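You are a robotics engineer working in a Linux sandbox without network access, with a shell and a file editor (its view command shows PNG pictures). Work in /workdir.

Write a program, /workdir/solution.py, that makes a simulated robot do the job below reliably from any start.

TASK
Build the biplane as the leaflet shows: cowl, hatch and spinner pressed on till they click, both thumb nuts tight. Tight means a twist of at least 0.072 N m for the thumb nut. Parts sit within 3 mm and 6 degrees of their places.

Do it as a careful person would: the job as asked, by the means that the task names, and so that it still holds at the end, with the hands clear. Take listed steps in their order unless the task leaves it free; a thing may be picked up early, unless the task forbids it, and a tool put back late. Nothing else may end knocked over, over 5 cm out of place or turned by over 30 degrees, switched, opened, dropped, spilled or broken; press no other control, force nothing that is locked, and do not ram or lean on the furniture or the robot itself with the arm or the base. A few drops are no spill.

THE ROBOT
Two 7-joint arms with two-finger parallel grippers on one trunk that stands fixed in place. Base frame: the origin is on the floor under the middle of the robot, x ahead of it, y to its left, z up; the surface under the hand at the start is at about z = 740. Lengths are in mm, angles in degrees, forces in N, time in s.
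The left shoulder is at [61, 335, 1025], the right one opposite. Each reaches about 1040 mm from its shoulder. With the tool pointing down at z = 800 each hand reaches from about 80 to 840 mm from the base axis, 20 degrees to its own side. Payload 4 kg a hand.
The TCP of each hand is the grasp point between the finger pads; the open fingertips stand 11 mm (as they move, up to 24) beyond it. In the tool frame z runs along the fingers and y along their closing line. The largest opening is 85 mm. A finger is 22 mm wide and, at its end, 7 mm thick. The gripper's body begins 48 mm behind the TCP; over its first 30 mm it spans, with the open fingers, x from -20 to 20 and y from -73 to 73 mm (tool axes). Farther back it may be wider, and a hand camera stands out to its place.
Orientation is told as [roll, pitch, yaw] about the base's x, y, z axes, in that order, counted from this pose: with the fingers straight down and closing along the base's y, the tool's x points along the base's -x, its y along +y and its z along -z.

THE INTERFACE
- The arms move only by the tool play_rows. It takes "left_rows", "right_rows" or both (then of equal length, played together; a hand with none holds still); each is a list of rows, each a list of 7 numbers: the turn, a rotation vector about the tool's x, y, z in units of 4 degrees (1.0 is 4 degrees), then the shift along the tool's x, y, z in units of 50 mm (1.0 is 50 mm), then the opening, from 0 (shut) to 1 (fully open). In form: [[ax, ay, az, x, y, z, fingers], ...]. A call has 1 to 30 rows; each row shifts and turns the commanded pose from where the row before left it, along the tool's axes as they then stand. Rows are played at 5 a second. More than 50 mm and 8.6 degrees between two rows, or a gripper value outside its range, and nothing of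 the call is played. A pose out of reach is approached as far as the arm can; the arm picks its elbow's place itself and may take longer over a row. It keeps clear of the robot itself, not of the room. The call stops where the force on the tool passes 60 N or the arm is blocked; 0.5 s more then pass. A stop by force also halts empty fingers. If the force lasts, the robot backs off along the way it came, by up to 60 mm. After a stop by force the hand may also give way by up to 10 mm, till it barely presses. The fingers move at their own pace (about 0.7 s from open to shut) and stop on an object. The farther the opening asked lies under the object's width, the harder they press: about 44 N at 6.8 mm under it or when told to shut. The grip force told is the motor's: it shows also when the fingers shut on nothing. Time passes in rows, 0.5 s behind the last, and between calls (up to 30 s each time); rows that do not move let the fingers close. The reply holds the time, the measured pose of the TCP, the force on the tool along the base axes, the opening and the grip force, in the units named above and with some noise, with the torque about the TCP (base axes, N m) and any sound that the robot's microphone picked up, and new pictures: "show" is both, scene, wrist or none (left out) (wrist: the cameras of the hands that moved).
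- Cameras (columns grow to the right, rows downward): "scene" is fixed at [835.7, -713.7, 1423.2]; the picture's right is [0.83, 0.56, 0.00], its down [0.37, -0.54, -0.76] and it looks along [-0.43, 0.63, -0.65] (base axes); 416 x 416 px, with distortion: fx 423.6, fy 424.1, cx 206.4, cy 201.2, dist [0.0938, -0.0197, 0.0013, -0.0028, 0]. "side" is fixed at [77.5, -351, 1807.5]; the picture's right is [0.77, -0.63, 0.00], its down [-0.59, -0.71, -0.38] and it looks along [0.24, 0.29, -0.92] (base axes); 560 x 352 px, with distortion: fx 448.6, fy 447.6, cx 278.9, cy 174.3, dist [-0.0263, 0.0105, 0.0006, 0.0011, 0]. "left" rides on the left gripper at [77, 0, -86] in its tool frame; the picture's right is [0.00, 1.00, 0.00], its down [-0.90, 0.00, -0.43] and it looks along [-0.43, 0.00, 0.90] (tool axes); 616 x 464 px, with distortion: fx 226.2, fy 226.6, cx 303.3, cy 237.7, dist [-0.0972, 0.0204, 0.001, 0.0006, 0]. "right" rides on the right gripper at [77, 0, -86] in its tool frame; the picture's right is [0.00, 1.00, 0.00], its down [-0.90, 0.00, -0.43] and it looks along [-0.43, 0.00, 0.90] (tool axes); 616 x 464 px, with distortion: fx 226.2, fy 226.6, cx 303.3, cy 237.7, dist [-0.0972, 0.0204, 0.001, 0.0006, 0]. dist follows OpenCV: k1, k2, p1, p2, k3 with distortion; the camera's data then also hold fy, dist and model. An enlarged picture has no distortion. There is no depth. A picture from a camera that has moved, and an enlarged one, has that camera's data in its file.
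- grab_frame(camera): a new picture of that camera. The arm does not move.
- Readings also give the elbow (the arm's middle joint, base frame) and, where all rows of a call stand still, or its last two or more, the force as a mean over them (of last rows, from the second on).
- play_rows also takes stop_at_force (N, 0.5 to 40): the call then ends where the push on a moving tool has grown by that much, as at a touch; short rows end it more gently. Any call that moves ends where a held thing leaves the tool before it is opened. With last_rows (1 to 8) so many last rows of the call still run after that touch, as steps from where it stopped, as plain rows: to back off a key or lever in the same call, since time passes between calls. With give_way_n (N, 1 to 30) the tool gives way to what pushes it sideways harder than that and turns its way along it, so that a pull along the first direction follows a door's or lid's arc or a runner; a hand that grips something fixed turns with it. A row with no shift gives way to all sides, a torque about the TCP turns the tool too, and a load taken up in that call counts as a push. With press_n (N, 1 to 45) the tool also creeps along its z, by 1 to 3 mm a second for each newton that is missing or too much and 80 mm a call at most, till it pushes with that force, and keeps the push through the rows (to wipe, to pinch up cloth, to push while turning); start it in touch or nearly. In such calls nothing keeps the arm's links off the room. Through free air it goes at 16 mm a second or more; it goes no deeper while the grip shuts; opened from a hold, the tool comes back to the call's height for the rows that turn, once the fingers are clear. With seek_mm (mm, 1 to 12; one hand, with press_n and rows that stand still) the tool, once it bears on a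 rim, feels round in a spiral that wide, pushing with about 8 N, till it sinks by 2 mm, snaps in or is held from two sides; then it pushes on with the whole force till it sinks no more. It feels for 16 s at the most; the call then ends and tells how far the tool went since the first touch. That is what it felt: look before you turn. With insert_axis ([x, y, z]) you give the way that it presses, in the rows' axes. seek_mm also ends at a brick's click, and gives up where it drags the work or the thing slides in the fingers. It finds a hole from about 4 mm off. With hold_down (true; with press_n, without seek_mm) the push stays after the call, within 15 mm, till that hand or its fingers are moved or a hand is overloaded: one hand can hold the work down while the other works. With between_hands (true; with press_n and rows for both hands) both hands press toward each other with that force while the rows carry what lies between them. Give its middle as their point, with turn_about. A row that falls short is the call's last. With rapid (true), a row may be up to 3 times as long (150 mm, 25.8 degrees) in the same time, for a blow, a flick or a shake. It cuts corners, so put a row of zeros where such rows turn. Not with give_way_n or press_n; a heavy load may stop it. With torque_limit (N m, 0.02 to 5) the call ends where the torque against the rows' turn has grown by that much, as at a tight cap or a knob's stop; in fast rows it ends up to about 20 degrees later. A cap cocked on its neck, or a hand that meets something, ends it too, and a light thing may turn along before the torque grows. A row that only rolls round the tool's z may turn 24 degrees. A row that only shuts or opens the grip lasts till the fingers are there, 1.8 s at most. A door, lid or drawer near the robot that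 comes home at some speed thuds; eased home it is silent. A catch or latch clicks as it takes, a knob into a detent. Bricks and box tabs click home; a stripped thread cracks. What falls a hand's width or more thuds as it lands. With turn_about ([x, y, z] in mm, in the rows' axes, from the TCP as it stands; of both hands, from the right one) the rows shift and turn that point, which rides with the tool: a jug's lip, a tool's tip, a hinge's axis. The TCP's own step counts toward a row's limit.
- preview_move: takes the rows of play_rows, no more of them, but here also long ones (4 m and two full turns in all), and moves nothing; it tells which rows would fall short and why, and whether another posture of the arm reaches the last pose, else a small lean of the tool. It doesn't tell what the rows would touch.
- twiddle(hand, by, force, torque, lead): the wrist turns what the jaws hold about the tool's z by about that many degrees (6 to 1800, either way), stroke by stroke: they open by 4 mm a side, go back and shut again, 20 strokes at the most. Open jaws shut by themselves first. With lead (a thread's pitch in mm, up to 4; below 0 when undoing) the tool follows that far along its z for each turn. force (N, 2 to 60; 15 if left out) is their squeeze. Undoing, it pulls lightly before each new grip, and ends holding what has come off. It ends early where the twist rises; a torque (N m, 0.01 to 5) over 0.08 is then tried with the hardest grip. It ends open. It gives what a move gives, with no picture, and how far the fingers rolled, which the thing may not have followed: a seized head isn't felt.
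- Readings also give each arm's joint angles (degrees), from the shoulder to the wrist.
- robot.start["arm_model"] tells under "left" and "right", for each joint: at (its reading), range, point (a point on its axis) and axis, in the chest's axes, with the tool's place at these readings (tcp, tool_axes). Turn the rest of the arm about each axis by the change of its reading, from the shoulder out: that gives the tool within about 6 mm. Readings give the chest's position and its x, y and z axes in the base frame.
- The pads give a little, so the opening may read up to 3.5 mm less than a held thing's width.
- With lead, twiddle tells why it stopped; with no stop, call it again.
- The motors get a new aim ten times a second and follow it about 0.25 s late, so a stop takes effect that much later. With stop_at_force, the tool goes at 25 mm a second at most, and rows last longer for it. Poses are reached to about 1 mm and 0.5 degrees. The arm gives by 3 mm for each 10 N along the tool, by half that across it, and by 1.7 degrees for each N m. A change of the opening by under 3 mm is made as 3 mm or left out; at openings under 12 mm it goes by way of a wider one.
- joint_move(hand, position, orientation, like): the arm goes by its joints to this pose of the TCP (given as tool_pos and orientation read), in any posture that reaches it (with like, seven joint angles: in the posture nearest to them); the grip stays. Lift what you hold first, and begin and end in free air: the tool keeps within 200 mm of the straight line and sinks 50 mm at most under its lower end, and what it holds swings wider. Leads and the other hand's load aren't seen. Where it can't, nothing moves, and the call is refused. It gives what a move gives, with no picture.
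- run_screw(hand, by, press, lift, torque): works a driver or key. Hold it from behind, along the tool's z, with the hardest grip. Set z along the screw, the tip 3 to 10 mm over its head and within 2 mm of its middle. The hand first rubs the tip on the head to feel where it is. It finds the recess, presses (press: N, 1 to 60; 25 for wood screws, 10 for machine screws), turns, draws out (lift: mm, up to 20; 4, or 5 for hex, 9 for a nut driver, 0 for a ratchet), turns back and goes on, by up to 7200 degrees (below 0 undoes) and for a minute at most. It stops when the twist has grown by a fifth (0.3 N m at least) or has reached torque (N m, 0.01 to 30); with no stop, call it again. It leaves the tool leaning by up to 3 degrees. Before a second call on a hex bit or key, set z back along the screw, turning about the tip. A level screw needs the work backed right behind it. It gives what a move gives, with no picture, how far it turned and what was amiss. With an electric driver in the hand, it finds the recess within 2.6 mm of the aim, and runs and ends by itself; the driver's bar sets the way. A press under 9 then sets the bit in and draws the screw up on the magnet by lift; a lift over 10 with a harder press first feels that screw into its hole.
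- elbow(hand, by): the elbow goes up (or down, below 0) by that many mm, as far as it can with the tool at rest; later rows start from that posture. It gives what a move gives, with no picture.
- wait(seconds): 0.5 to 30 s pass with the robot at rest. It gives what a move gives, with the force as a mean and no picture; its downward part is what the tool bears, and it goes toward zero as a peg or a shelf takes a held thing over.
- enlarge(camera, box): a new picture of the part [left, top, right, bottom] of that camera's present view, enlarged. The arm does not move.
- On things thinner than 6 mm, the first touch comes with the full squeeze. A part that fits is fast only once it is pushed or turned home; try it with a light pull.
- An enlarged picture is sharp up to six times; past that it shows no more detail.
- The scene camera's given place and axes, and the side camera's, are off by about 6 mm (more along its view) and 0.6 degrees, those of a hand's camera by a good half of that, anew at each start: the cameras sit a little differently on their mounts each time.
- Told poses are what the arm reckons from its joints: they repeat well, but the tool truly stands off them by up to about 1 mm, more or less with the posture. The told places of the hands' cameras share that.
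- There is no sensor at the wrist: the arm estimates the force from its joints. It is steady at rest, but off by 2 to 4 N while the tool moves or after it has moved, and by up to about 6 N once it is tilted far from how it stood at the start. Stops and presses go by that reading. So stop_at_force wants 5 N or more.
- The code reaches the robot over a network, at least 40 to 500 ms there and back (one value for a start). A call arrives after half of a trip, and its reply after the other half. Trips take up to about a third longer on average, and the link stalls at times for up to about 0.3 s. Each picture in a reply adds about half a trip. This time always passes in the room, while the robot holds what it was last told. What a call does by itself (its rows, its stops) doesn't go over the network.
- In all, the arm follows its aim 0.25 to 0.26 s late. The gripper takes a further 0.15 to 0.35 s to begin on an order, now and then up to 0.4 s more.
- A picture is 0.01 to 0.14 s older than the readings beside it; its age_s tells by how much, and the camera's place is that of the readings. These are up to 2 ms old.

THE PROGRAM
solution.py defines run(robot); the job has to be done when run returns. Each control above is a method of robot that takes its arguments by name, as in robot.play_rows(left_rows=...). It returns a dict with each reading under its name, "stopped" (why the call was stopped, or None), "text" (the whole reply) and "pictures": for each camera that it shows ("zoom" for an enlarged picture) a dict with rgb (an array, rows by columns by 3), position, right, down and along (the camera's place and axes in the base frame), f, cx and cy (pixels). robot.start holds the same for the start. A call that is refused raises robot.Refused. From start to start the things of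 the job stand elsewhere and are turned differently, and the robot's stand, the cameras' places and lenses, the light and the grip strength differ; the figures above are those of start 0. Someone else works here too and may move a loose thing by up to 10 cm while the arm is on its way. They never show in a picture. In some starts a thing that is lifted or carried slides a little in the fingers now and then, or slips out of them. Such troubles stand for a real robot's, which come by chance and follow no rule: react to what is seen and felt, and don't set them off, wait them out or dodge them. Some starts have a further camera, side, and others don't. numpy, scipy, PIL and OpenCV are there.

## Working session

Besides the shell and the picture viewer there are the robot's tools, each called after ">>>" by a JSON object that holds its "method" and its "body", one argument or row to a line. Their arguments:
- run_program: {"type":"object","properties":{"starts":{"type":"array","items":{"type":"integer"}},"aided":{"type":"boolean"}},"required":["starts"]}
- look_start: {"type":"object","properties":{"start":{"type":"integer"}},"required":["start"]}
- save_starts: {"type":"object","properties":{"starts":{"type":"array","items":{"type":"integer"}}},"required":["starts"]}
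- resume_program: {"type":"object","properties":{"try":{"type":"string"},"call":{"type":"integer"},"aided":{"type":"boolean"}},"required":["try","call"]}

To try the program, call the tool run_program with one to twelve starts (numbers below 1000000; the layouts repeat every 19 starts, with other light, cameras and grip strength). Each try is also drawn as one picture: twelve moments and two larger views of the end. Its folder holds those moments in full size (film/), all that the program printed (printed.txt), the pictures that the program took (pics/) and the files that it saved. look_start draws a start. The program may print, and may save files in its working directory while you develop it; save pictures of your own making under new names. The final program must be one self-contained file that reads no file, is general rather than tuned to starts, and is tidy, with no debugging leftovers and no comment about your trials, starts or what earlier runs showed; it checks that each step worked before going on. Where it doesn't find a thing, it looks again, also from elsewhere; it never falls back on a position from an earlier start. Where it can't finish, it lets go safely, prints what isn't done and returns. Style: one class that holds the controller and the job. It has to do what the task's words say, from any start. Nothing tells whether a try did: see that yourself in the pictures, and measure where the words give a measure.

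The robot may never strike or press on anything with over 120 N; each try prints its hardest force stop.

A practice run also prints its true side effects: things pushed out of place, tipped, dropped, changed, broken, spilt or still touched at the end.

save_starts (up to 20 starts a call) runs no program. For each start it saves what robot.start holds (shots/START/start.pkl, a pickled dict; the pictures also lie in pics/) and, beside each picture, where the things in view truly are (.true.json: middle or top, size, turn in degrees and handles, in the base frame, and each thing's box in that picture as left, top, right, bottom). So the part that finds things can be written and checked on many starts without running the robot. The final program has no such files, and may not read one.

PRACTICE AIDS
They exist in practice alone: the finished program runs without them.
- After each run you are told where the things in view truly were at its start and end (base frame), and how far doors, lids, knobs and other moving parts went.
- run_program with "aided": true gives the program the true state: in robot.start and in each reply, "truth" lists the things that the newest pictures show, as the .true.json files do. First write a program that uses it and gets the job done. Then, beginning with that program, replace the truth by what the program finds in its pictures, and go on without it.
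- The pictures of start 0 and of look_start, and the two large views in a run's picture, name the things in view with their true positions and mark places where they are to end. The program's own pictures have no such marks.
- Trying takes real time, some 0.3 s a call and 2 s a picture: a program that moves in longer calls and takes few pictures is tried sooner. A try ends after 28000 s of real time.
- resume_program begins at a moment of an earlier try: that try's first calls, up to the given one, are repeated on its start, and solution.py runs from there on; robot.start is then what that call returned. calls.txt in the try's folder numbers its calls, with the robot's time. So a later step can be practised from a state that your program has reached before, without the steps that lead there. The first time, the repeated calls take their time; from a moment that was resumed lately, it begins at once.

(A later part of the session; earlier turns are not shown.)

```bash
        fits = [self.fit(views, load.name, tool @ load.pose, (2, 0.4, 2, 0.4, 3, 0.4), pads)]
        if fits[0].score < 0.78:
            for turn in (0, -14, 14, -30, 30):
                guess = pads @ frame(pitch=turn) @ inv(pads) @ tool @ load.pose
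                fit = self.fit(views, load.name, guess, (5, 0.5, 5, 0.8, 7, 0.8), pads)
                fits.append(fit._replace(score=fit.score - 0.04))
        best = max(fits, key=lambda fit: fit.score)
        self.require(best.score >= GOOD_FIT - 0.08, f"the {load.name} cannot be made out in the fingers")
        self.held[hand] = load._replace(pose=inv(tool) @ best.pose)

    def carrier_gave_way(self, hand, name, watched):
        """Whether a part has tipped the plane instead of going into its slot."""
        onto, (stood, offset) = PARTS[name].onto, self.carrier(name)
        views = [self.look_at_seat(hand, name, stood @ offset)]
        fit = self.fit(views, onto, stood, (0.6, 1.5, 0.5, 2.5, 0.3, 0.5), self.plane)
        return fit.score < GOOD_FIT or ((stood - fit.pose) @ offset)[2, 3] > 2.5

    def feed(self, hand, goal, watched):
        """Puts the part in from just before its seat; False if it did not go home."""
        name = self.held[hand].name
        part = PARTS[name]
        way = self.board[:3, :3] @ part.way
        for distance in (5, 2):
            self.rest(hand)
            self.move(hand, shifted(goal, -way * (part.depth + distance)), 2)
        self.rest(hand)
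        self.clicked = False
        self.push(hand, shifted(goal, way * (-1 if part.yields else 4 - part.thread)))
        if part.click and (goal - self.tool(hand))[:3, 3] @ way < 6:
            self.press(hand, goal, way, part.click)
        left = (goal - self.tool(hand))[:3, 3] @ way
        self.move(hand, shifted(goal, -way * left), 5)
        if part.click:
            return self.clicked
        if part.yields and self.carrier_gave_way(hand, name, watched):
            return False
        return left - part.thread < (2.2 if part.way == DOWNWARD else 4) and (left > 1.5 or not part.thread)

    def insert(self, hand, plan):
        """Lines the part up by both cameras and puts it in, anew and a little aside if it does not go."""
        name = self.held[hand].name
        part = PARTS[name]
        way = self.board[:3, :3] @ part.way
        turn = inv(self.plane @ part.seat) @ plan.target
        across = self.board[:3, :3] @ np.eye(3)[:, np.array(part.way) == 0]
        lookout = shifted(plan.target @ inv(self.held[hand].pose),
                          self.board[:3, :3] @ part.aside - way * (part.depth + 12))
        self.require(self.travel(hand, lookout), "the arm did not get to the plane")
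        watched = self.watch(self.other(hand), name, lookout @ self.held[hand].pose, plan.target)
        for nudge in ((0, 0), (0, 0), (1.3, 0), (-1.3, 0), (0, 1.3), (0, -1.3)):
            self.rest(hand)
            views, seat = self.sight(hand, name, self.tool(hand) @ self.held[hand].pose, watched)
            self.measure_load(hand, views)
            goal = shifted(seat @ turn @ inv(self.held[hand].pose), across @ nudge)
            self.require(self.room(name, goal, self.width(hand) - 4, -1), f"the {name} lies askew in the fingers")
            hover = shifted(goal, -way * (part.depth + 8))
            above = raised(hover, max(0, lookout[2, 3] - hover[2, 3]))
            self.require(self.follow(hand, [(above, None), (hover, None)]), "the arm did not get to the seat")
            if self.feed(hand, goal, watched):
                return watched
            self.move(hand, hover, 3)
            self.follow(hand, [(above, None), (lookout, None)])
        raise RuntimeError(f"the {name} does not go home")

    def release(self, hand):
        load = self.held.pop(hand)
        self.poses[load.name] = self.tool(hand) @ load.pose
        self.set_fingers(hand, load.width + np.clip(self.room(load.name, self.tool(hand), load.width, 0.5), 6, 10))

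    def withdraw(self, hand):
        self.move(hand, self.aim[hand] @ frame(z=-45), 8)

    def screw_down(self, hand):
        """Runs a nut down its stud, till the wrist has felt the full twist twice in a row."""
        load, start = self.held.pop(hand), self.aim[hand]
        self.poses[load.name] = start @ load.pose
        turned, stops = 0.0, 0
        for _ in range(12):
            self.reading = self.robot.twiddle(hand=hand, by=90 if stops else 720, force=15, torque=TIGHT, lead=PITCH)
            self.aim[hand], self.opening[hand] = self.tool(hand), load.width + 9
            turned += float(self.reading.get("fingers rolled") or 0)
            stopped = self.reading["stopped"] or ""
            stops = stops + 1 if "torque" in stopped else 0
            if stops == 2 or "nothing" in stopped:
                break
            sunk = min(turned / 360 * PITCH, PARTS[load.name].thread)
            spin = heading(self.tool(hand) @ DOWN) - heading(start @ DOWN)
            self.move(hand, start @ frame(z=sunk, yaw=-spin), 2)
        self.require(stops == 2, f"the {load.name} does not get tight")

    def lay_down(self, hand, target):
        """Lowers what the hand holds onto the mat, lets go and looks how it has come to lie."""
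        name = self.held[hand].name
        goal = target @ inv(self.held[hand].pose)
        self.require(self.travel(hand, raised(goal, 25), [goal]), "the arm did not get to a free place")
        self.rest(hand)
        self.push(hand, raised(goal, -4))
        self.release(hand)
        self.withdraw(hand)
        del self.poses[name]
        self.examine(name, apply(target, middle_of(name)))
E
cat > src/f_job.py <<'E'

    # ------------------------------------------------------------------------------------ the job

    def check_seat(self, hand, name, watched):
        """Looks whether a part that has been let go sits in its place."""
        self.rest(hand)
        views, seat = self.sight(hand, name, self.poses[name], watched)
        seat = min((seat @ turn for turn in PARTS[name].alike), key=lambda pose: norm(pose - self.poses[name]))
        middle = frame(*apply(seat, middle_of(name)))
        fit = self.fit(views, name, seat, (1.5, 1.5, 1.5, 2, 2, 2), middle)
        if fit.score < GOOD_FIT:
            fit = self.fit(views, name, seat, (4, 4, 4, 6, 6, 6), middle)
        if fit.score < GOOD_FIT:
            del self.poses[name]
            raise RuntimeError(f"the {name} is not to be seen on the plane")
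        self.poses[name] = fit.pose
        off = norm(apply(fit.pose, middle_of(name)) - middle[:3, 3])
        self.require(off < 3 and turn_between(name, fit.pose, seat) < 5, f"the {name} does not sit in its place")

    def attempt(self, name):
        """One go at a part: it is put on the plane or, if it lies badly for that, laid down better."""
        self.search()
        self.require(name in self.poses, f"the {name} is not to be found")
        choice = self.choose(name, self.plans_to_seat(name, self.poses[name]))
        if choice is None:
            choice = self.choose(name, self.plans_to_mat(name, self.poses[name]))
            if choice is None:
                del self.poses[name]
                raise RuntimeError(f"no hand can get at the {name}")
            hand, plan, legs = choice
            self.pick(hand, name, plan, legs)
            self.lay_down(hand, plan.target)
            return
        hand, plan, legs = choice
        self.pick(hand, name, plan, legs)
        watched = self.insert(hand, plan)
        if PARTS[name].thread:
            self.screw_down(hand)
        else:
            self.release(hand)
        self.withdraw(hand)
        self.check_seat(hand, name, watched)
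        self.mounted.append(name)

    def clear_hands(self):
        """Lays down what a hand still holds, and takes both hands away from the work."""
        for hand in sorted(HANDS, key=lambda each: each in self.held):
            if hand in self.held:
                name, pose, _ = self.held[hand]
                lying = self.tool(hand) @ pose
                spot = self.free_spot(name, lying[:3, 3])
                targets = [spot @ frame(yaw=yaw) @ posture @ turn for posture in postures(name)
                           for yaw in range(0, 360, 30) for turn in PARTS[name].alike]
                targets.sort(key=lambda target: norm((target - lying)[:3, :3]))
                fitting = (each for each in targets if self.room(name, each @ inv(pose), self.width(hand), 0))
                self.lay_down(hand, next(fitting, targets[0]))
            elif self.tool(hand)[2, 3] < self.safe_height(hand):
                self.set_fingers(hand, max(self.opening[hand], self.width(hand) + 6))
                self.withdraw(hand)
            self.park(hand)

    def mount(self, name):
        for _ in range(9):
            try:
                if self.held:
                    self.clear_hands()
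                self.attempt(name)
            except (RuntimeError, self.robot.Refused) as trouble:
                print(f"{name}: {trouble}")
                if not self.held:
                    self.clear_hands()
            if name in self.mounted:
                return True
        return False

    def build(self):
        if self.find_board() and all(self.calibrate(hand) for hand in HANDS):
            for name in PARTS:
                if not self.mount(name):
                    break
            for hand in list(self.held):
                self.release(hand)
            self.clear_hands()
        else:
            print("The board is not to be made out.")
        left = [name for name in PARTS if name not in self.mounted]
        print("Not done: " + ", ".join(left) if left else "The biplane is built.")


def run(robot):
    BiplaneBuilder(robot).build()
E
sed -i 's/from itertools import islice, product/from itertools import islice, product, zip_longest/' src/a_geom.py
python3 - <<'E'
exec(open('/workdir/dev/off.py').read())
import time
for n in PARTS: print(n,round(size_of(n)),[(p[2,:3].round(2).tolist(),round(p[2,3],1)) for p in postures(n)])
E
```

```text
battery 49 [([0.0, 1.0, -0.01], np.float64(9.0)), ([-0.0, 0.0, -1.0], np.float64(23.8)), ([0.0, 0.0, 1.0], np.float64(0.0)), ([-1.0, 0.0, -0.01], np.float64(20.0))]
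receiver 36 [([-0.0, 0.0, -1.0], np.float64(19.8)), ([0.0, 0.0, 1.0], np.float64(0.0)), ([0.0, -1.0, -0.01], np.float64(10.0)), ([-1.0, 0.0, -0.01], np.float64(12.0)), ([0.0, -0.71, 0.71], np.float64(5.7))]
hatch 71 [([0.05, -0.36, -0.93], np.float64(25.1)), ([0.0, 0.0, 1.0], np.float64(0.0)), ([1.0, 0.0, 0.0], np.float64(27.0))]
cowl 55 [([-0.0, 0.0, -1.0], np.float64(18.0)), ([0.0, 0.0, 1.0], np.float64(0.0)), ([1.0, 0.0, 0.0], np.float64(18.0)), ([0.0, 1.0, 0.0], np.float64(19.0))]
motor 61 [([0.47, -0.88, 0.12], np.float64(21.0)), ([0.47, -0.34, 0.82], np.float64(21.0)), ([0.47, 0.34, 0.82], np.float64(21.0)), ([0.47, 0.82, -0.34], np.float64(21.0)), ([0.47, -0.34, -0.82], np.float64(21.0)), ([0.47, 0.82, 0.34], np.float64(21.0)), ([0.47, -0.82, -0.34], np.float64(21.0)), ([0.47, 0.12, -0.88], np.float64(21.0)), ([0.47, -0.7, 0.54], np.float64(21.0)), ([0.19, 0.98, 0.0], np.float64(15.5)), ([0.24, 0.0, 0.97], np.float64(16.5)), ([1.0, 0.0, 0.0], np.float64(42.0)), ([-1.0, 0.0, 0.0], np.float64(0.0))]
propeller 80 [([1.0, 0.0, 0.0], np.float64(8.0)), ([-1.0, 0.0, 0.0], np.float64(0.0)), ([0.0, -0.01, 1.0], np.float64(6.8)), ([0.0, -1.0, 0.0], np.float64(40.0))]
spinner 24 [([0.5, -0.86, 0.11], np.float64(11.8)), ([-1.0, 0.0, 0.0], np.float64(0.0)), ([1.0, 0.0, 0.0], np.float64(18.3))]
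tailplane 118 [([0.0, 0.0, 1.0], np.float64(0.0)), ([-0.0, 0.0, -1.0], np.float64(5.0)), ([-1.0, 0.0, 0.0], np.float64(36.0)), ([1.0, 0.0, 0.0], np.float64(6.0))]
fin 65 [([0.0, 1.0, 0.0], np.float64(2.0)), ([0.0, -1.0, 0.0], np.float64(2.0)), ([0.9, 0.0, -0.43], np.float64(18.0)), ([-1.0, 0.0, -0.04], np.float64(25.6)), ([-0.7, 0.0, 0.71], np.float64(14.5)), ([0.0, 0.0, 1.0], np.float64(11.0))]
left wing 153 [([0.0, 0.0, 1.0], np.float64(0.0)), ([-0.0, 0.0, -1.0], np.float64(8.0)), ([0.0, 1.0, 0.0], np.float64(16.3)), ([0.0, -1.0, 0.0], np.float64(131.0))]
right wing 153 [([0.0, 0.0, 1.0], np.float64(0.0)), ([-0.0, 0.0, -1.0], np.float64(8.0)), ([0.0, -1.0, 0.0], np.float64(16.3)), ([0.0, 1.0, 0.0], np.float64(131.0))]
left strut 95 [([0.0, -1.0, -0.05], np.float64(6.1)), ([1.0, 0.0, 0.0], np.float64(14.0)), ([0.0, 0.0, 1.0], np.float64(7.0)), ([-0.0, 0.0, -1.0], np.float64(86.0))]
right strut 95 [([0.0, -1.0, -0.05], np.float64(6.1)), ([1.0, 0.0, 0.0], np.float64(14.0)), ([0.0, 0.0, 1.0], np.float64(7.0)), ([-0.0, 0.0, -1.0], np.float64(86.0))]
upper wing 331 [([-0.0, 0.0, -1.0], np.float64(8.0)), ([0.0, 0.0, 1.0], np.float64(0.0)), ([0.0, -1.0, 0.0], np.float64(165.0)), ([0.0, 1.0, 0.0], np.float64(165.0))]
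left nut 22 [([-0.0, 0.0, -1.0], np.float64(13.0)), ([0.0, 0.0, 1.0], np.float64(0.0)), ([0.38, 0.92, -0.0], np.float64(8.7)), ([0.49, -0.64, 0.59], np.float64(5.2))]
right nut 22 [([-0.0, 0.0, -1.0], np.float64(13.0)), ([0.0, 0.0, 1.0], np.float64(0.0)), ([0.38, 0.92, -0.0], np.float64(8.7)), ([0.49, -0.64, 0.59], np.float64(5.2))]
```

```bash
cd /workdir && ls && cat mk.sh && wc -l src/*.py dev/*.py && cat src/a_geom.py
```

```text
__pycache__
dev
mk.sh
pics
runs
shots
solution.py
src
start0
tmp
#!/bin/bash
cd /workdir; if [ -z "$1" ]; then cat src/*.py > solution.py; else cat src/*.py dev/debug.py $1 > solution.py; fi; python3 -m py_compile solution.py
   516 src/a_geom.py
   166 src/b_motion.py
   275 src/c_vision.py
   165 src/d_search.py
   300 src/e_handle.py
    91 src/f_job.py
   124 dev/ba.py
    56 dev/base.py
    89 dev/debug.py
     8 dev/e1.py
    12 dev/e2.py
    37 dev/e3.py
    24 dev/e4.py
    23 dev/e5.py
    28 dev/fus.py
    14 dev/mont.py
    22 dev/off.py
    92 dev/parts.py
     4 dev/r1.py
    14 dev/r2.py
    13 dev/r3.py
    12 dev/r4.py
    32 dev/shots.py
    10 dev/tri.py
    29 dev/tune.py
  2156 total
"""Builds the biplane kit as its leaflet shows.

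Every part is found by fitting a model of its edges to the hand cameras' pictures: before it is
gripped, again in the fingers, and once more after it has been let go on the plane.

Poses are 4 x 4 matrices, lengths are in mm and angles in degrees.  The board's frame has its origin
on the mat under the middle of the two wing studs, x towards the plane's tail and z up.  A part's own
frame has the board's axes when the part sits on the plane.
"""
from collections import namedtuple
from functools import lru_cache
from itertools import islice, product, zip_longest

import cv2
import numpy as np
from scipy.ndimage import gaussian_filter1d
from scipy.optimize import least_squares
from scipy.spatial import ConvexHull
from scipy.spatial.transform import Rotation

inv = np.linalg.inv
norm = np.linalg.norm


# ---------------------------------------------------------------------------------------- poses

def frame(x=0.0, y=0.0, z=0.0, yaw=0.0, pitch=0.0, roll=0.0):
    pose = np.eye(4)
    pose[:3, :3] = Rotation.from_euler("xyz", [roll, pitch, yaw], degrees=True).as_matrix()
    pose[:3, 3] = x, y, z
    return pose


def from_step(step):
    """The pose of a shift and a rotation vector, six numbers."""
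    pose = np.eye(4)
    pose[:3, :3] = Rotation.from_rotvec(step[3:], degrees=True).as_matrix()
    pose[:3, 3] = step[:3]
    return pose


def to_step(pose):
    return np.r_[pose[:3, 3], Rotation.from_matrix(pose[:3, :3]).as_rotvec(degrees=True)]


def apply(pose, points):
    return np.asarray(points, float) @ pose[:3, :3].T + pose[:3, 3]


def shifted(pose, shift):
    """The pose moved along the axes of the frame that it is given in."""
    return frame(*shift) @ pose


def raised(pose, height):
    return shifted(pose, (0, 0, height))


def wrap(angle):
    return (angle + 180) % 360 - 180


def heading(pose):
    """The turn of a pose about the vertical, with its lean taken out."""
    return np.degrees(np.arctan2(pose[1, 0] - pose[0, 1], pose[0, 0] + pose[1, 1]))


def angle_between(a, b):
    return np.degrees(np.arccos(np.clip(np.dot(a, b), -1, 1)))


DOWN = frame(pitch=180)     # the tool with its fingers straight down, closing along y


# --------------------------------------------------------------------------------------- shapes

# edges: sharp edges and printed lines; rounds: point clouds of curved bodies, seen by their
# outlines; bodies, solids: the corners and the face planes of convex bodies, which hide things and are
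# in the hand's way; tints: its colours, before a "|" those that it is looked for by.
Shape = namedtuple("Shape", "edges rounds solids corners bodies tints")

# The logarithms of red and of blue over green, less those of the mat.
TINTS = {"mat": (0, 0), "table": (0.08, 0.32), "grey": (0.2, 0.13), "wood": (0.32, -0.12), "gold": (0.33, -0.55),
         "yellow": (0.42, -1.15), "red": (1.05, -0.1), "green": (-0.22, -0.28), "blue": (-0.1, 0.58)}


def shape(edges=(), rounds=(), bodies=(), tints=" ".join(TINTS)):
    solids = [np.unique(ConvexHull(body).equations.round(4), axis=0) for body in bodies]
    edges = np.concatenate(edges) if len(edges) else np.zeros((0, 2, 3))
    return Shape(edges, list(rounds), solids, np.concatenate(bodies), bodies, tints)


def line(points, closed=False):
    points = np.array(points, float)
    segments = np.stack([points, np.roll(points, -1, axis=0)], axis=1)
    return segments if closed else segments[:-1]


def rect(x0, x1, y0, y1, z):
    return line([(x0, y0, z), (x1, y0, z), (x1, y1, z), (x0, y1, z)], True)


def box(x0, x1, y0, y1, z0, z1):
    return np.array(list(product((x0, x1), (y0, y1), (z0, z1))), float)


def ring(centre, radius, axis=2, count=24):
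    angles = np.arange(count) * 2 * np.pi / count
    points = np.zeros((count, 3))
    points[:, [i for i in range(3) if i != axis]] = np.c_[np.cos(angles), np.sin(angles)]
    return points * radius * (1 + 3.3 / count ** 2) + centre


def circle(centre, radius, axis=2, count=24):
    return line(ring(centre, radius, axis, count), True)


def turned(profile, axis, centre=(0, 0, 0), count=24):
    """A round body from (place along the axis, radius) pairs."""
    return np.concatenate([ring(centre + np.eye(3)[axis] * at, r, axis, count) for at, r in profile])


def prism(outline, axis, low, high):
    """The corners of an outline drawn out along an axis."""
    return np.concatenate([np.insert(np.array(outline, float), axis, at, axis=1) for at in (low, high)])


def prism_edges(outline, axis, low, high):
    near, far = np.split(prism(outline, axis, low, high), 2)
    return np.concatenate([line(near, True), line(far, True), np.stack([near, far], axis=1)])


def mirrored(points):
    """The points and their mirror images in y."""
    return np.concatenate([points, np.array(points) * (1, -1, 1)])


def both_sides(bodies):
    return bodies + [body * (1, -1, 1) for body in bodies]


def fingertip(width):
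    """How far the fingertips stand beyond the TCP at this opening."""
    return 24.3 + 57.15 * (np.sqrt(1 - (width / 114.3 - 0.09) ** 2) - 0.996)


def hand_boxes(width):
    """The gripper at this opening, with its camera and wrist, in the tool's frame."""
    half, tip = width / 2, fingertip(width)
    finger = [(-11, 11, half, half + 7.5, tip - 37.5, tip),
              (-11.5, 11.5, half + 4, half + 13.5, tip - 40, tip - 5),
              (-15, 15, max(half - 4, 0), half + 31, tip - 52, tip - 38),
              (-20, 20, 0, max(half + 32, 62), -95, min(tip - 50, -48))]
    other = [(x0, x1, -y1, -y0, z0, z1) for x0, x1, y0, y1, z0, z1 in finger]
    return finger + other + [(-56, 40, -40, 40, -170, -80), (64, 101, -24, 24, -120, -79),
                             (-48, 84, -48, 48, -260, -120)]


@lru_cache
def hand_shape(width, count=8):
    """The gripper's shape; with a count of None also that of its camera and wrist."""
    return shape(bodies=[box(*limits) for limits in hand_boxes(width)[:count]])


@lru_cache
def hand_points(width):
    """Points on the hand's surface, closest together on the fingers."""
    clouds = []
    for limits in hand_boxes(width):
        spacing = 3 if limits[5] > -10 else 8
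        axes = [np.linspace(a, b, int((b - a) / spacing) + 2) for a, b in np.reshape(limits, (3, 2))]
        grid = np.stack(np.meshgrid(*axes), axis=-1).reshape(-1, 3)
        clouds.append(grid[((grid == limits[::2]) | (grid == limits[1::2])).any(axis=1)])
    return np.concatenate(clouds)


def surface_points(body):
    """A shape's corners and points along its edges."""
    shares = np.linspace(0, 1, 12)[:, None, None]
    return np.r_[body.corners, (body.edges[:, 0] * shares + body.edges[:, 1] * (1 - shares)).reshape(-1, 3)]


def hidden(points, eye, things):
    """Which of the points cannot be seen from the eye for the (shape, pose) things."""
    result = np.zeros(len(points), bool)
    for body, pose in things:
        back = inv(pose)
        local = apply(back, points)
        rays = apply(back, eye) - local
        for planes in body.solids:
            outside = local @ planes[:, :3].T + planes[:, 3] + 0.25
            slope = rays @ planes[:, :3].T
            slope[np.abs(slope) < 1e-9] = 1e-9
            crossing = -outside / slope
            enter = np.where(slope < 0, crossing, 0).max(axis=1)
            leave = np.where(slope > 0, crossing, 1).min(axis=1)
            result |= np.maximum(enter, 0) < np.minimum(leave, 1)
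    return result


def clearance(points, things, enough=25.0):
    """The least distance from the points to the (shape, pose) things; below 0 inside one."""
    least = enough
    for body, pose in things:
        local = apply(inv(pose), points)
        near = (local > body.corners.min(axis=0) - enough) & (local < body.corners.max(axis=0) + enough)
        local = local[near.all(axis=1)]
        for planes in body.solids if len(local) else ():
            least = min(least, (local @ planes[:, :3].T + planes[:, 3]).max(axis=1).min())
    return least


# -------------------------------------------------------------------------------------- the kit

def fuselage_shape():
    deck = [(-58, 0), (-58, 15.5), (-62.7, 15.5), (-62.7, 11.8), (-65.9, 11.8), (-65.9, 18.9),
            (95.7, 18.9), (143.2, 12), (182.1, 12), (182.1, 0)]
    side = [line([(x, y, 60) for x, y in deck]),
            line([(-65.9, 18.9, 60), (-65.9, 18.9, 22), (95.7, 18.9, 22)]),
            line([(-16.9, 19, 25.5), (19.9, 19, 25.5), (19.9, 19, 32.4), (-16.9, 19, 32.4)], True)]
    top = [rect(-53.5, -24.5, -15.5, 15.5, 63), rect(-51.5, -26.5, -10.5, 10.5, 63),
           rect(40.5, 87.5, -15.5, 15.5, 63), rect(43.5, 84.5, -9.5, 9.5, 63),
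           rect(-14, 14, -33, 33, 111.8), rect(154.6, 177.6, -2.5, 2.5, 60)]
    pillars = [np.r_[box(x - 2, x + 2, 12, 16, 60, 61), box(at - 2, at + 2, 24, 28, 108, 109)]
               for x, at in ((-15, -9), (24, 9))]
    bodies = [box(-65.9, 95.7, -18.9, 18.9, 22, 60), box(-14, 14, -33, 33, 108.7, 111.8),
              np.r_[box(95, 95.7, -18.9, 18.9, 22, 60), box(143, 143.2, -12, 12, 44, 60)],
              box(143, 182.1, -12, 12, 44, 60), box(-53.5, -24.5, -15.5, 15.5, 60, 63),
              box(40.5, 87.5, -15.5, 15.5, 60, 63), box(152, 182, -8, 8, 0, 44)]
    bodies += both_sides(pillars + [box(-2.5, 2.5, 21.5, 26.5, 111, 128), box(146, 150, 6, 10, 60, 68),
                                    box(-73, -27, 39, 61, 0, 8), box(-68, -32, 44, 56, 0, 36)])
    return shape([mirrored(np.concatenate(side))] + top, bodies=bodies, tints="red wood grey")


def stands_shape():
    bodies = [box(-33, -14.5, 218, 252, 0, 6), box(-47, -33, 228, 242, 0, 5),
              box(-14.5, -4, 330, 340, 0, 36), box(-52, -41, -345, -335, 0, 36),
              box(143, 181, 170, 187, 0, 11)]
    bodies += both_sides([box(82, 112, 127, 143, 0, 8)])
    bodies += [box(x0, x1, y - 6, y + 6, 0, 12) for x0, x1, y in (
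        (55, 111, 268), (55, 111, 342), (132, 196, 258), (132, 196, 344), (52, 116, -258),
        (52, 116, -344), (132, 196, -160), (132, 196, -320))]
    return shape(bodies=bodies, tints="wood gold grey")


def block_shape(length, width, height, tints):
    def outline(inset, z):
        return rect(inset - length / 2, length / 2 - inset, inset - width / 2, width / 2 - inset, z)

    foot, waist, top = outline(2, 0), outline(0, 2), outline(0.2, height - 0.25)
    uprights = np.stack([outline(0.15, 2)[:, 0], top[:, 0]], axis=1)
    return shape([foot, waist, top, uprights], [], [np.r_[foot[:, 0], waist[:, 0], top[:, 0]]], tints)


def cover_shape(length, marks, tints, dome=()):
    half = [(19, 0), (19, 10.4), (17, 14.6), (13, 18)]
    outline = half + [(-y, z) for y, z in half[::-1]]
    ends = -length / 2, length / 2
    edges = prism_edges(outline, 0, *ends)
    edges = edges[~(edges[:, :, 2] == 10.4).all(axis=1)]
    return shape([edges, *marks], [], [prism(outline, 0, *ends), *dome], tints)


def hatch_shape():
    foot = ring((0, 0, 18), np.array([23.1, 11, 0]))
    dome = np.r_[foot, ring((0, 0, 24), np.array([16, 7.5, 0]), count=12), [(0, 0, 27)]]
    return cover_shape(54, [line(foot, True)], "red | grey blue", [dome])


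def cowl_shape():
    return cover_shape(36, [rect(x - 0.8, x + 0.8, -8, 8, 18) for x in (-9, -3, 3, 9)], "grey")


def motor_shape():
    plate = [(-15, -16), (15, -16), (15, 16), (-15, 16)]
    can = turned([(-9, 11), (-24, 11), (-26, 10)], 0)
    collar = turned([(-26, 5), (-29, 5)], 0)
    shaft = turned([(-29, 2), (-41, 2), (-42, 1.1)], 0, count=12)
    return shape([prism_edges(plate, 0, -4, 0), circle((-26, 0, 0), 10, 0)], [can, collar, shaft],
                 [prism(plate, 0, -4, 0), can, collar, shaft, turned([(-4, 9), (-9, 9)], 0)], "gold wood | yellow grey")


def propeller_shape():
    hub = turned([(0, 6.75), (-8, 6.75)], 0)
    chords = np.array([(3.7, 8, 3.1), (3.6, 15, 5.4), (2.3, 23, 6.5), (1.4, 31, 5.1), (0.8, 37, 3.4), (0.5, 40, 1.7)])
    blades = [np.r_[chords, chords[::-1] * (-1, 1, -1)] * (1, end, end) - (4, 0, 0) for end in (1, -1)]
    return shape([line(blade) for blade in blades], [hub],
                 [hub, *(np.r_[blade, blade + (0.3, 0, 0)] for blade in blades)], "grey")


def spinner_shape():
    cone = turned([(0, 8), (-7.5, 8), (-11.5, 7), (-15, 5), (-17.3, 2.6), (-18.3, 0.6)], 0)
    return shape([], [cone], [cone], "yellow")


def tailplane_shape():
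    half = [(-6, 14), (3.2, 49.2), (5.5, 53.2), (12, 57.6), (18, 58), (27.7, 57.7), (33.4, 52.8),
            (36, 48.4)]
    outline = half + [(x, -y) for x, y in half[::-1]]
    marks = [circle((0, 8, 5), 2.5, count=12), line([(5, 36, 5), (34, 36, 5)]),
             line([(5, 46, 5), (34, 46, 5)])]
    faces = [line(corners, True) for corners in np.split(prism(outline, 2, 0, 5), 2)]
    return shape(faces + [mirrored(np.concatenate(marks)), rect(6.6, 29.4, -2.3, 2.3, 5)],
                 [], [prism(outline, 2, 0, 5)], "yellow red | grey")


def fin_shape():
    blade = [(-15.6, 0), (-17.8, 1.2), (-18.5, 3.1), (0.8, 43.1), (8, 47.8), (17, 47.8), (24.2, 37.7),
             (25.1, 14.2), (22.4, 1.8), (20.2, 0)]
    tab = [(11, 0), (11, -9.5), (9.5, -11), (-9.5, -11), (-11, -9.5), (-11, 0)]
    return shape([prism_edges(blade + tab, 1, -2, 2)], [], [prism(blade, 1, -2, 2), prism(tab, 1, -2, 2)],
                 "red | wood grey")


AEROFOIL = [(-24, 3.4), (-22.5, 5.1), (-19, 7), (-13, 8), (8, 8), (21, 5.9), (34.1, 2.4)]


def wing_body(root, tip):
    section = np.array(AEROFOIL + [(34, 0), (-22, 0)])
    stations = [(root, 1), (tip - 17, 1), (tip - 9, 0.93), (tip - 3, 0.7), (tip, 0.3)]
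    return np.concatenate([np.insert((section - (3, 3)) * size + (3, 3), 1, y, axis=1)
                           for y, size in stations])


def wing_ribs(places):
    return [line([(x, y, z) for x, z in AEROFOIL]) for y in places]


def lower_wing_shape(side):
    flip = np.array([1, side, 1])
    body = prism(AEROFOIL + [(34, 0), (-22, 0)], 1, 0, 114)
    tongue = np.r_[box(-16.5, 19.5, -14.5, 0, 1, 7), box(-15, 18, -16.3, 0, 2.5, 5.5)]
    edges = wing_ribs((0, 99.8, 113.8)) + [
        rect(-10.2, 10.2, 86.7, 90.9, 8), line([(-16.5, 0, 7), (-16.5, -14.5, 7)]),
        line([(19.5, 0, 7), (19.5, -14.5, 7)]), line([(34.1, 0, 2.4), (34.1, 112, 2.4)]),
        line([(-24, 0, 3.4), (-24, 112, 3.4)])]
    return shape([edge * flip for edge in edges], [],
                 [body * flip, wing_body(0, 131) * flip, tongue * flip], "yellow red wood | grey")


def upper_wing_shape():
    half = wing_ribs((134.2, 148.2)) + [
        rect(-10.8, 10.8, 104.8, 111.4, 8), circle((0, 24, 8), 2.65, count=12),
        line([(34.1, 0, 2.4), (34.1, 146, 2.4)]), line([(-24, 0, 3.4), (-24, 146, 3.4)])]
    return shape([mirrored(np.concatenate(half))], [], [mirrored(wing_body(0, 165))], "yellow red | grey")


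def strut_shape():
    foot, head = [(14, 3), (9, 17)], [(9, 64), (14, 78)]
    lower_tab, upper_tab = [(8.5, -7), (10, -4.8), (10, 0)], [(10, 78), (10, 83.5)]
    flange = [(-12, -6), (12, -6), (12, 6), (-12, 6)]
    edges = [line([(end * x, y, z) for x, z in half])
             for half in (foot + head + upper_tab, lower_tab) for end in (1, -1) for y in (-2, 2)]
    edges += [prism_edges(flange, 2, 0, 3), rect(-8.5, 8.5, -0.75, 0.75, 86), rect(-8.5, 8.5, -0.75, 0.75, -7)]
    edges += [line([(x, -2, 78), (x, 2, 78)]) for x in (-14, 14)]
    flares = [prism([(end * x, z) for x, z in half for end in (1, -1)], 1, -2, 2) for half in (foot, head)]
    return shape(edges, [], [prism(flange, 2, 0, 3), box(-9, 9, -2, 2, -7, 86), *flares], "wood | grey")


def nut_shape():
    knob, boss = turned([(3, 8.7), (13, 8.7)], 2), turned([(0, 6.5), (3, 6.5)], 2)
    holes = [circle((0, 0, z), 2.6, count=12) for z in (0, 13)]
    return shape(holes + [circle((0, 0, 13), 8.5), circle((0, 0, 0), 6.5)], [knob], [knob, boss], "grey")


FUSELAGE = fuselage_shape()
STANDS = stands_shape()
TABLE_Z = -12
MAT_HEIGHT = 740.0 - TABLE_Z
GROUND = shape(bodies=[box(-151, 205, -410, 410, -40, 0), box(-900, 900, -900, 900, -60, TABLE_Z)])
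EASEL = shape(bodies=[prism([(222, TABLE_Z), (375, 275), (520, TABLE_Z)], 1, -240, 260)])

# A pair of opposite faces for the pads.  pose: their middle, with y along the closing line; width: how
# far apart they are; face: half their size in x and z; reach: how far past it the fingertips may go.
Hold = namedtuple("Hold", "pose width face reach")
# tool: the tool's pose in the part's frame; cost: what speaks against this grip.
Grip = namedtuple("Grip", "tool width cost")


def grips_on(hold):
    """The grips on a hold from every side, with the fingers slid along it and drawn back."""
    spots = np.array(list(product(np.linspace(-1, 1, 15), (0,), np.linspace(-1, 1, 15))))
    spots *= hold.face[0], 0, hold.face[1]
    grips = []
    for flip, lean, slide, back in product((0, 180), range(0, 360, 15), (0, -5, 5, -10, 10), range(0, 16, 2)):
        tips = frame(yaw=flip, pitch=lean) @ frame(slide, 0, back - hold.reach)
        x, _, z = apply(inv(tips), spots).T
        under = (np.abs(x) <= 11) & (z >= 0) & (z <= 37)
        if under.mean() >= min(0.2, 50 / hold.face[0] / hold.face[1] / 4) and z[under].max() >= 3.5:
            grips.append(Grip(hold.pose @ tips @ DOWN @ frame(z=-fingertip(hold.width)), hold.width,
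                              1.2 * abs(slide) + back))
    return grips


# stand: where the kit presents the part (None: it lies loose); seat: its place on the plane; onto: the
# thing that takes it; way, depth: the direction in which it goes in, and how far; holds: the first is
# the best to mount it by; alike: the turns after which it is the same; aside: the step from before its
# seat to where it does not hide that; click: the most force to click it on, in N; thread: how much of
# its way it is screwed; yields: whether the plane tips under a push there, so that no touch is felt.
Part = namedtuple("Part", "shape stand seat onto way depth holds alike aside click thread yields",
                  defaults=((0, 0, 0), 0, 0, False))
DOWNWARD, AFT = (0, 0, -1), (1, 0, 0)
ONE_WAY, TWO_WAYS = [np.eye(4)], [np.eye(4), frame(yaw=180)]


def block(length, width, height, tints, seat):
    holds = [Hold(frame(z=height / 2), width, (length / 2, height / 2), height / 2 - 3),
             Hold(frame(z=height / 2, yaw=90), length, (width / 2, height / 2), height / 2 - 3),
             Hold(frame(z=height / 2, roll=90), height, (length / 2, width / 2), width / 2 - 3)]
    return Part(block_shape(length, width, height, tints), None, seat, "fuselage", DOWNWARD, 63 - seat[2, 3],
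                holds, TWO_WAYS)


def cover(body, length, seat):
    holds = [Hold(frame(z=5.5), 38, (length / 2, 5), 3), Hold(frame(z=8, yaw=90), length, (17, 8), 5)]
    return Part(body, None, seat, "fuselage", DOWNWARD, 14, holds, TWO_WAYS, click=42)


def lower_wing(side, stand):
    return Part(lower_wing_shape(side), stand, frame(0, 19 * side, 25), "fuselage", (0, -side, 0), 16.5,
                [Hold(frame(5, 68 * side, 2, -90 * side), 58, (20, 2), 6)], ONE_WAY, (-45, 10 * side, 45))


def strut(side):
    return Part(strut_shape(), frame(97, 135 * side, 8), frame(0, 108 * side, 33),
                "left wing" if side > 0 else "right wing", DOWNWARD, 7,
                [Hold(frame(z=55), 4, (9, 20), 13), Hold(frame(z=38, yaw=90), 18, (2, 24), 6)], TWO_WAYS,
                (40, 0, 15), yields=True)


def thumb_nut(side):
    return Part(nut_shape(), None, frame(0, 24 * side, 120), "upper wing", DOWNWARD, 8.5,
                [Hold(frame(z=8), 17.5, (1, 5), 4)], [frame(yaw=yaw) for yaw in range(0, 360, 30)], (30, 0, 0),
                thread=4.6)


PARTS = {       # in the leaflet's order
    "battery": block(40, 18, 24, "blue | grey", frame(64, 0, 49)),
    "receiver": block(24, 20, 20, "green | grey", frame(-39, 0, 53)),
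    "hatch": cover(hatch_shape(), 54, frame(64, 0, 60)),
    "cowl": cover(cowl_shape(), 36, frame(-39, 0, 60)),
    "motor": Part(motor_shape(), frame(-20.8, 235, 16), frame(-58.3, 0, 44), "fuselage", DOWNWARD, 32,
                  [Hold(frame(-21), 22, (3, 1), 6)], ONE_WAY, (32, 0, 20)),
    "propeller": Part(propeller_shape(), frame(-14.8, 335, 30), frame(-87.3, 0, 44), "motor", AFT, 13,
                      [Hold(frame(-4), 80, (1, 2), 7)], [np.eye(4), frame(roll=180)]),
    "spinner": Part(spinner_shape(), frame(-52.2, -340, 30, pitch=-3.5), frame(-95.3, 0, 44), "motor", AFT, 5,
                    [Hold(frame(-12.5), 16, (9, 1), 6)], [frame(roll=roll) for roll in range(0, 360, 30)],
                    click=16),
    "tailplane": Part(tailplane_shape(), frame(70.5, 305, 12), frame(148, 0, 60), "fuselage", DOWNWARD, 8,
                      [Hold(frame(15, 0, 2.5, 90), 42, (11, 2.5), 1.5)], ONE_WAY, (42, 0, 0)),
    "fin": Part(fin_shape(), frame(163.2, 178.6, 11), frame(166.3, 0, 66), "tailplane", DOWNWARD, 12,
                [Hold(frame(5, 0, 25), 4, (12, 15), 7)], ONE_WAY),
    "left wing": lower_wing(1, frame(158.7, 239.3, 12)),
    "right wing": lower_wing(-1, frame(79, -239.2, 12)),
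    "left strut": strut(1),
    "right strut": strut(-1),
    "upper wing": Part(upper_wing_shape(), frame(159, -240, 12), frame(0, 0, 112), "fuselage", DOWNWARD, 16.5,
                       [Hold(frame(5, 0, 2, 90), 58, (20, 2), 5)], ONE_WAY, (-55, 0, 0)),
    "left nut": thumb_nut(1),
    "right nut": thumb_nut(-1),
}


def shape_of(what):
    return PARTS[what].shape if what in PARTS else FUSELAGE


def middle_of(name):
    corners = PARTS[name].shape.corners
    return (corners.min(axis=0) + corners.max(axis=0)) / 2


def size_of(name):
    return 2 * norm(PARTS[name].shape.corners - middle_of(name), axis=1).max()


def turn_between(name, a, b):
    """The least angle between two poses of a part."""
    cosine = max(np.trace((a @ turn)[:3, :3].T @ b[:3, :3]) - 1 for turn in PARTS[name].alike) / 2
    return np.degrees(np.arccos(np.clip(cosine, -1, 1)))


@lru_cache
def postures(name):
    """The poses in which a part can rest on the plane z = 0, with its middle over the origin."""
    corners, middle = PARTS[name].shape.corners, middle_of(name)
    faces = ConvexHull(corners - middle).equations
    normals, found = [], []
    for *normal, offset in faces[np.argsort(-faces[:, 3])]:
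        normal = np.array(normal)
        stable = (faces[:, :3] @ normal * -offset + faces[:, 3]).max() < 0.02
        if stable and all(angle_between(normal, known) > 25 for known in normals):
            normals += [turn[:3, :3] @ normal for turn in PARTS[name].alike]
            pose = frame(z=-offset)
            pose[:3, :3] = Rotation.align_vectors([DOWNWARD], [normal])[0].as_matrix()
            found.append(pose @ frame(*-middle))
    return found


# rgb: the picture; camera: its told pose; lens: fx, fy, cx, cy and distortion; tool, width: its hand
# then; hands: the (shape, pose) of both hands and what they held.
View = namedtuple("View", "hand rgb camera lens tool width hands")
# score: the share of the model's edges that the pictures show; doubt: how far off it may be sideways.
Fit = namedtuple("Fit", "pose score doubt")
# pose, target: the part's pose before and after; gap: how much wider than it the fingers come down.
Plan = namedtuple("Plan", "grip pose target gap")
# pose: the part's pose in the tool's frame; width: the opening at which the fingers stopped on it.
Load = namedtuple("Load", "name pose width")

HANDS = {"left": 1, "right": -1}
FULL_OPENING = 85.0
GOOD_FIT = 0.58
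TOUCH = 6           # N
PITCH = 0.8         # of the studs' thread
TIGHT = 0.14        # N m: twice what is asked, and less than half of what twists the plane out of its chocks
```

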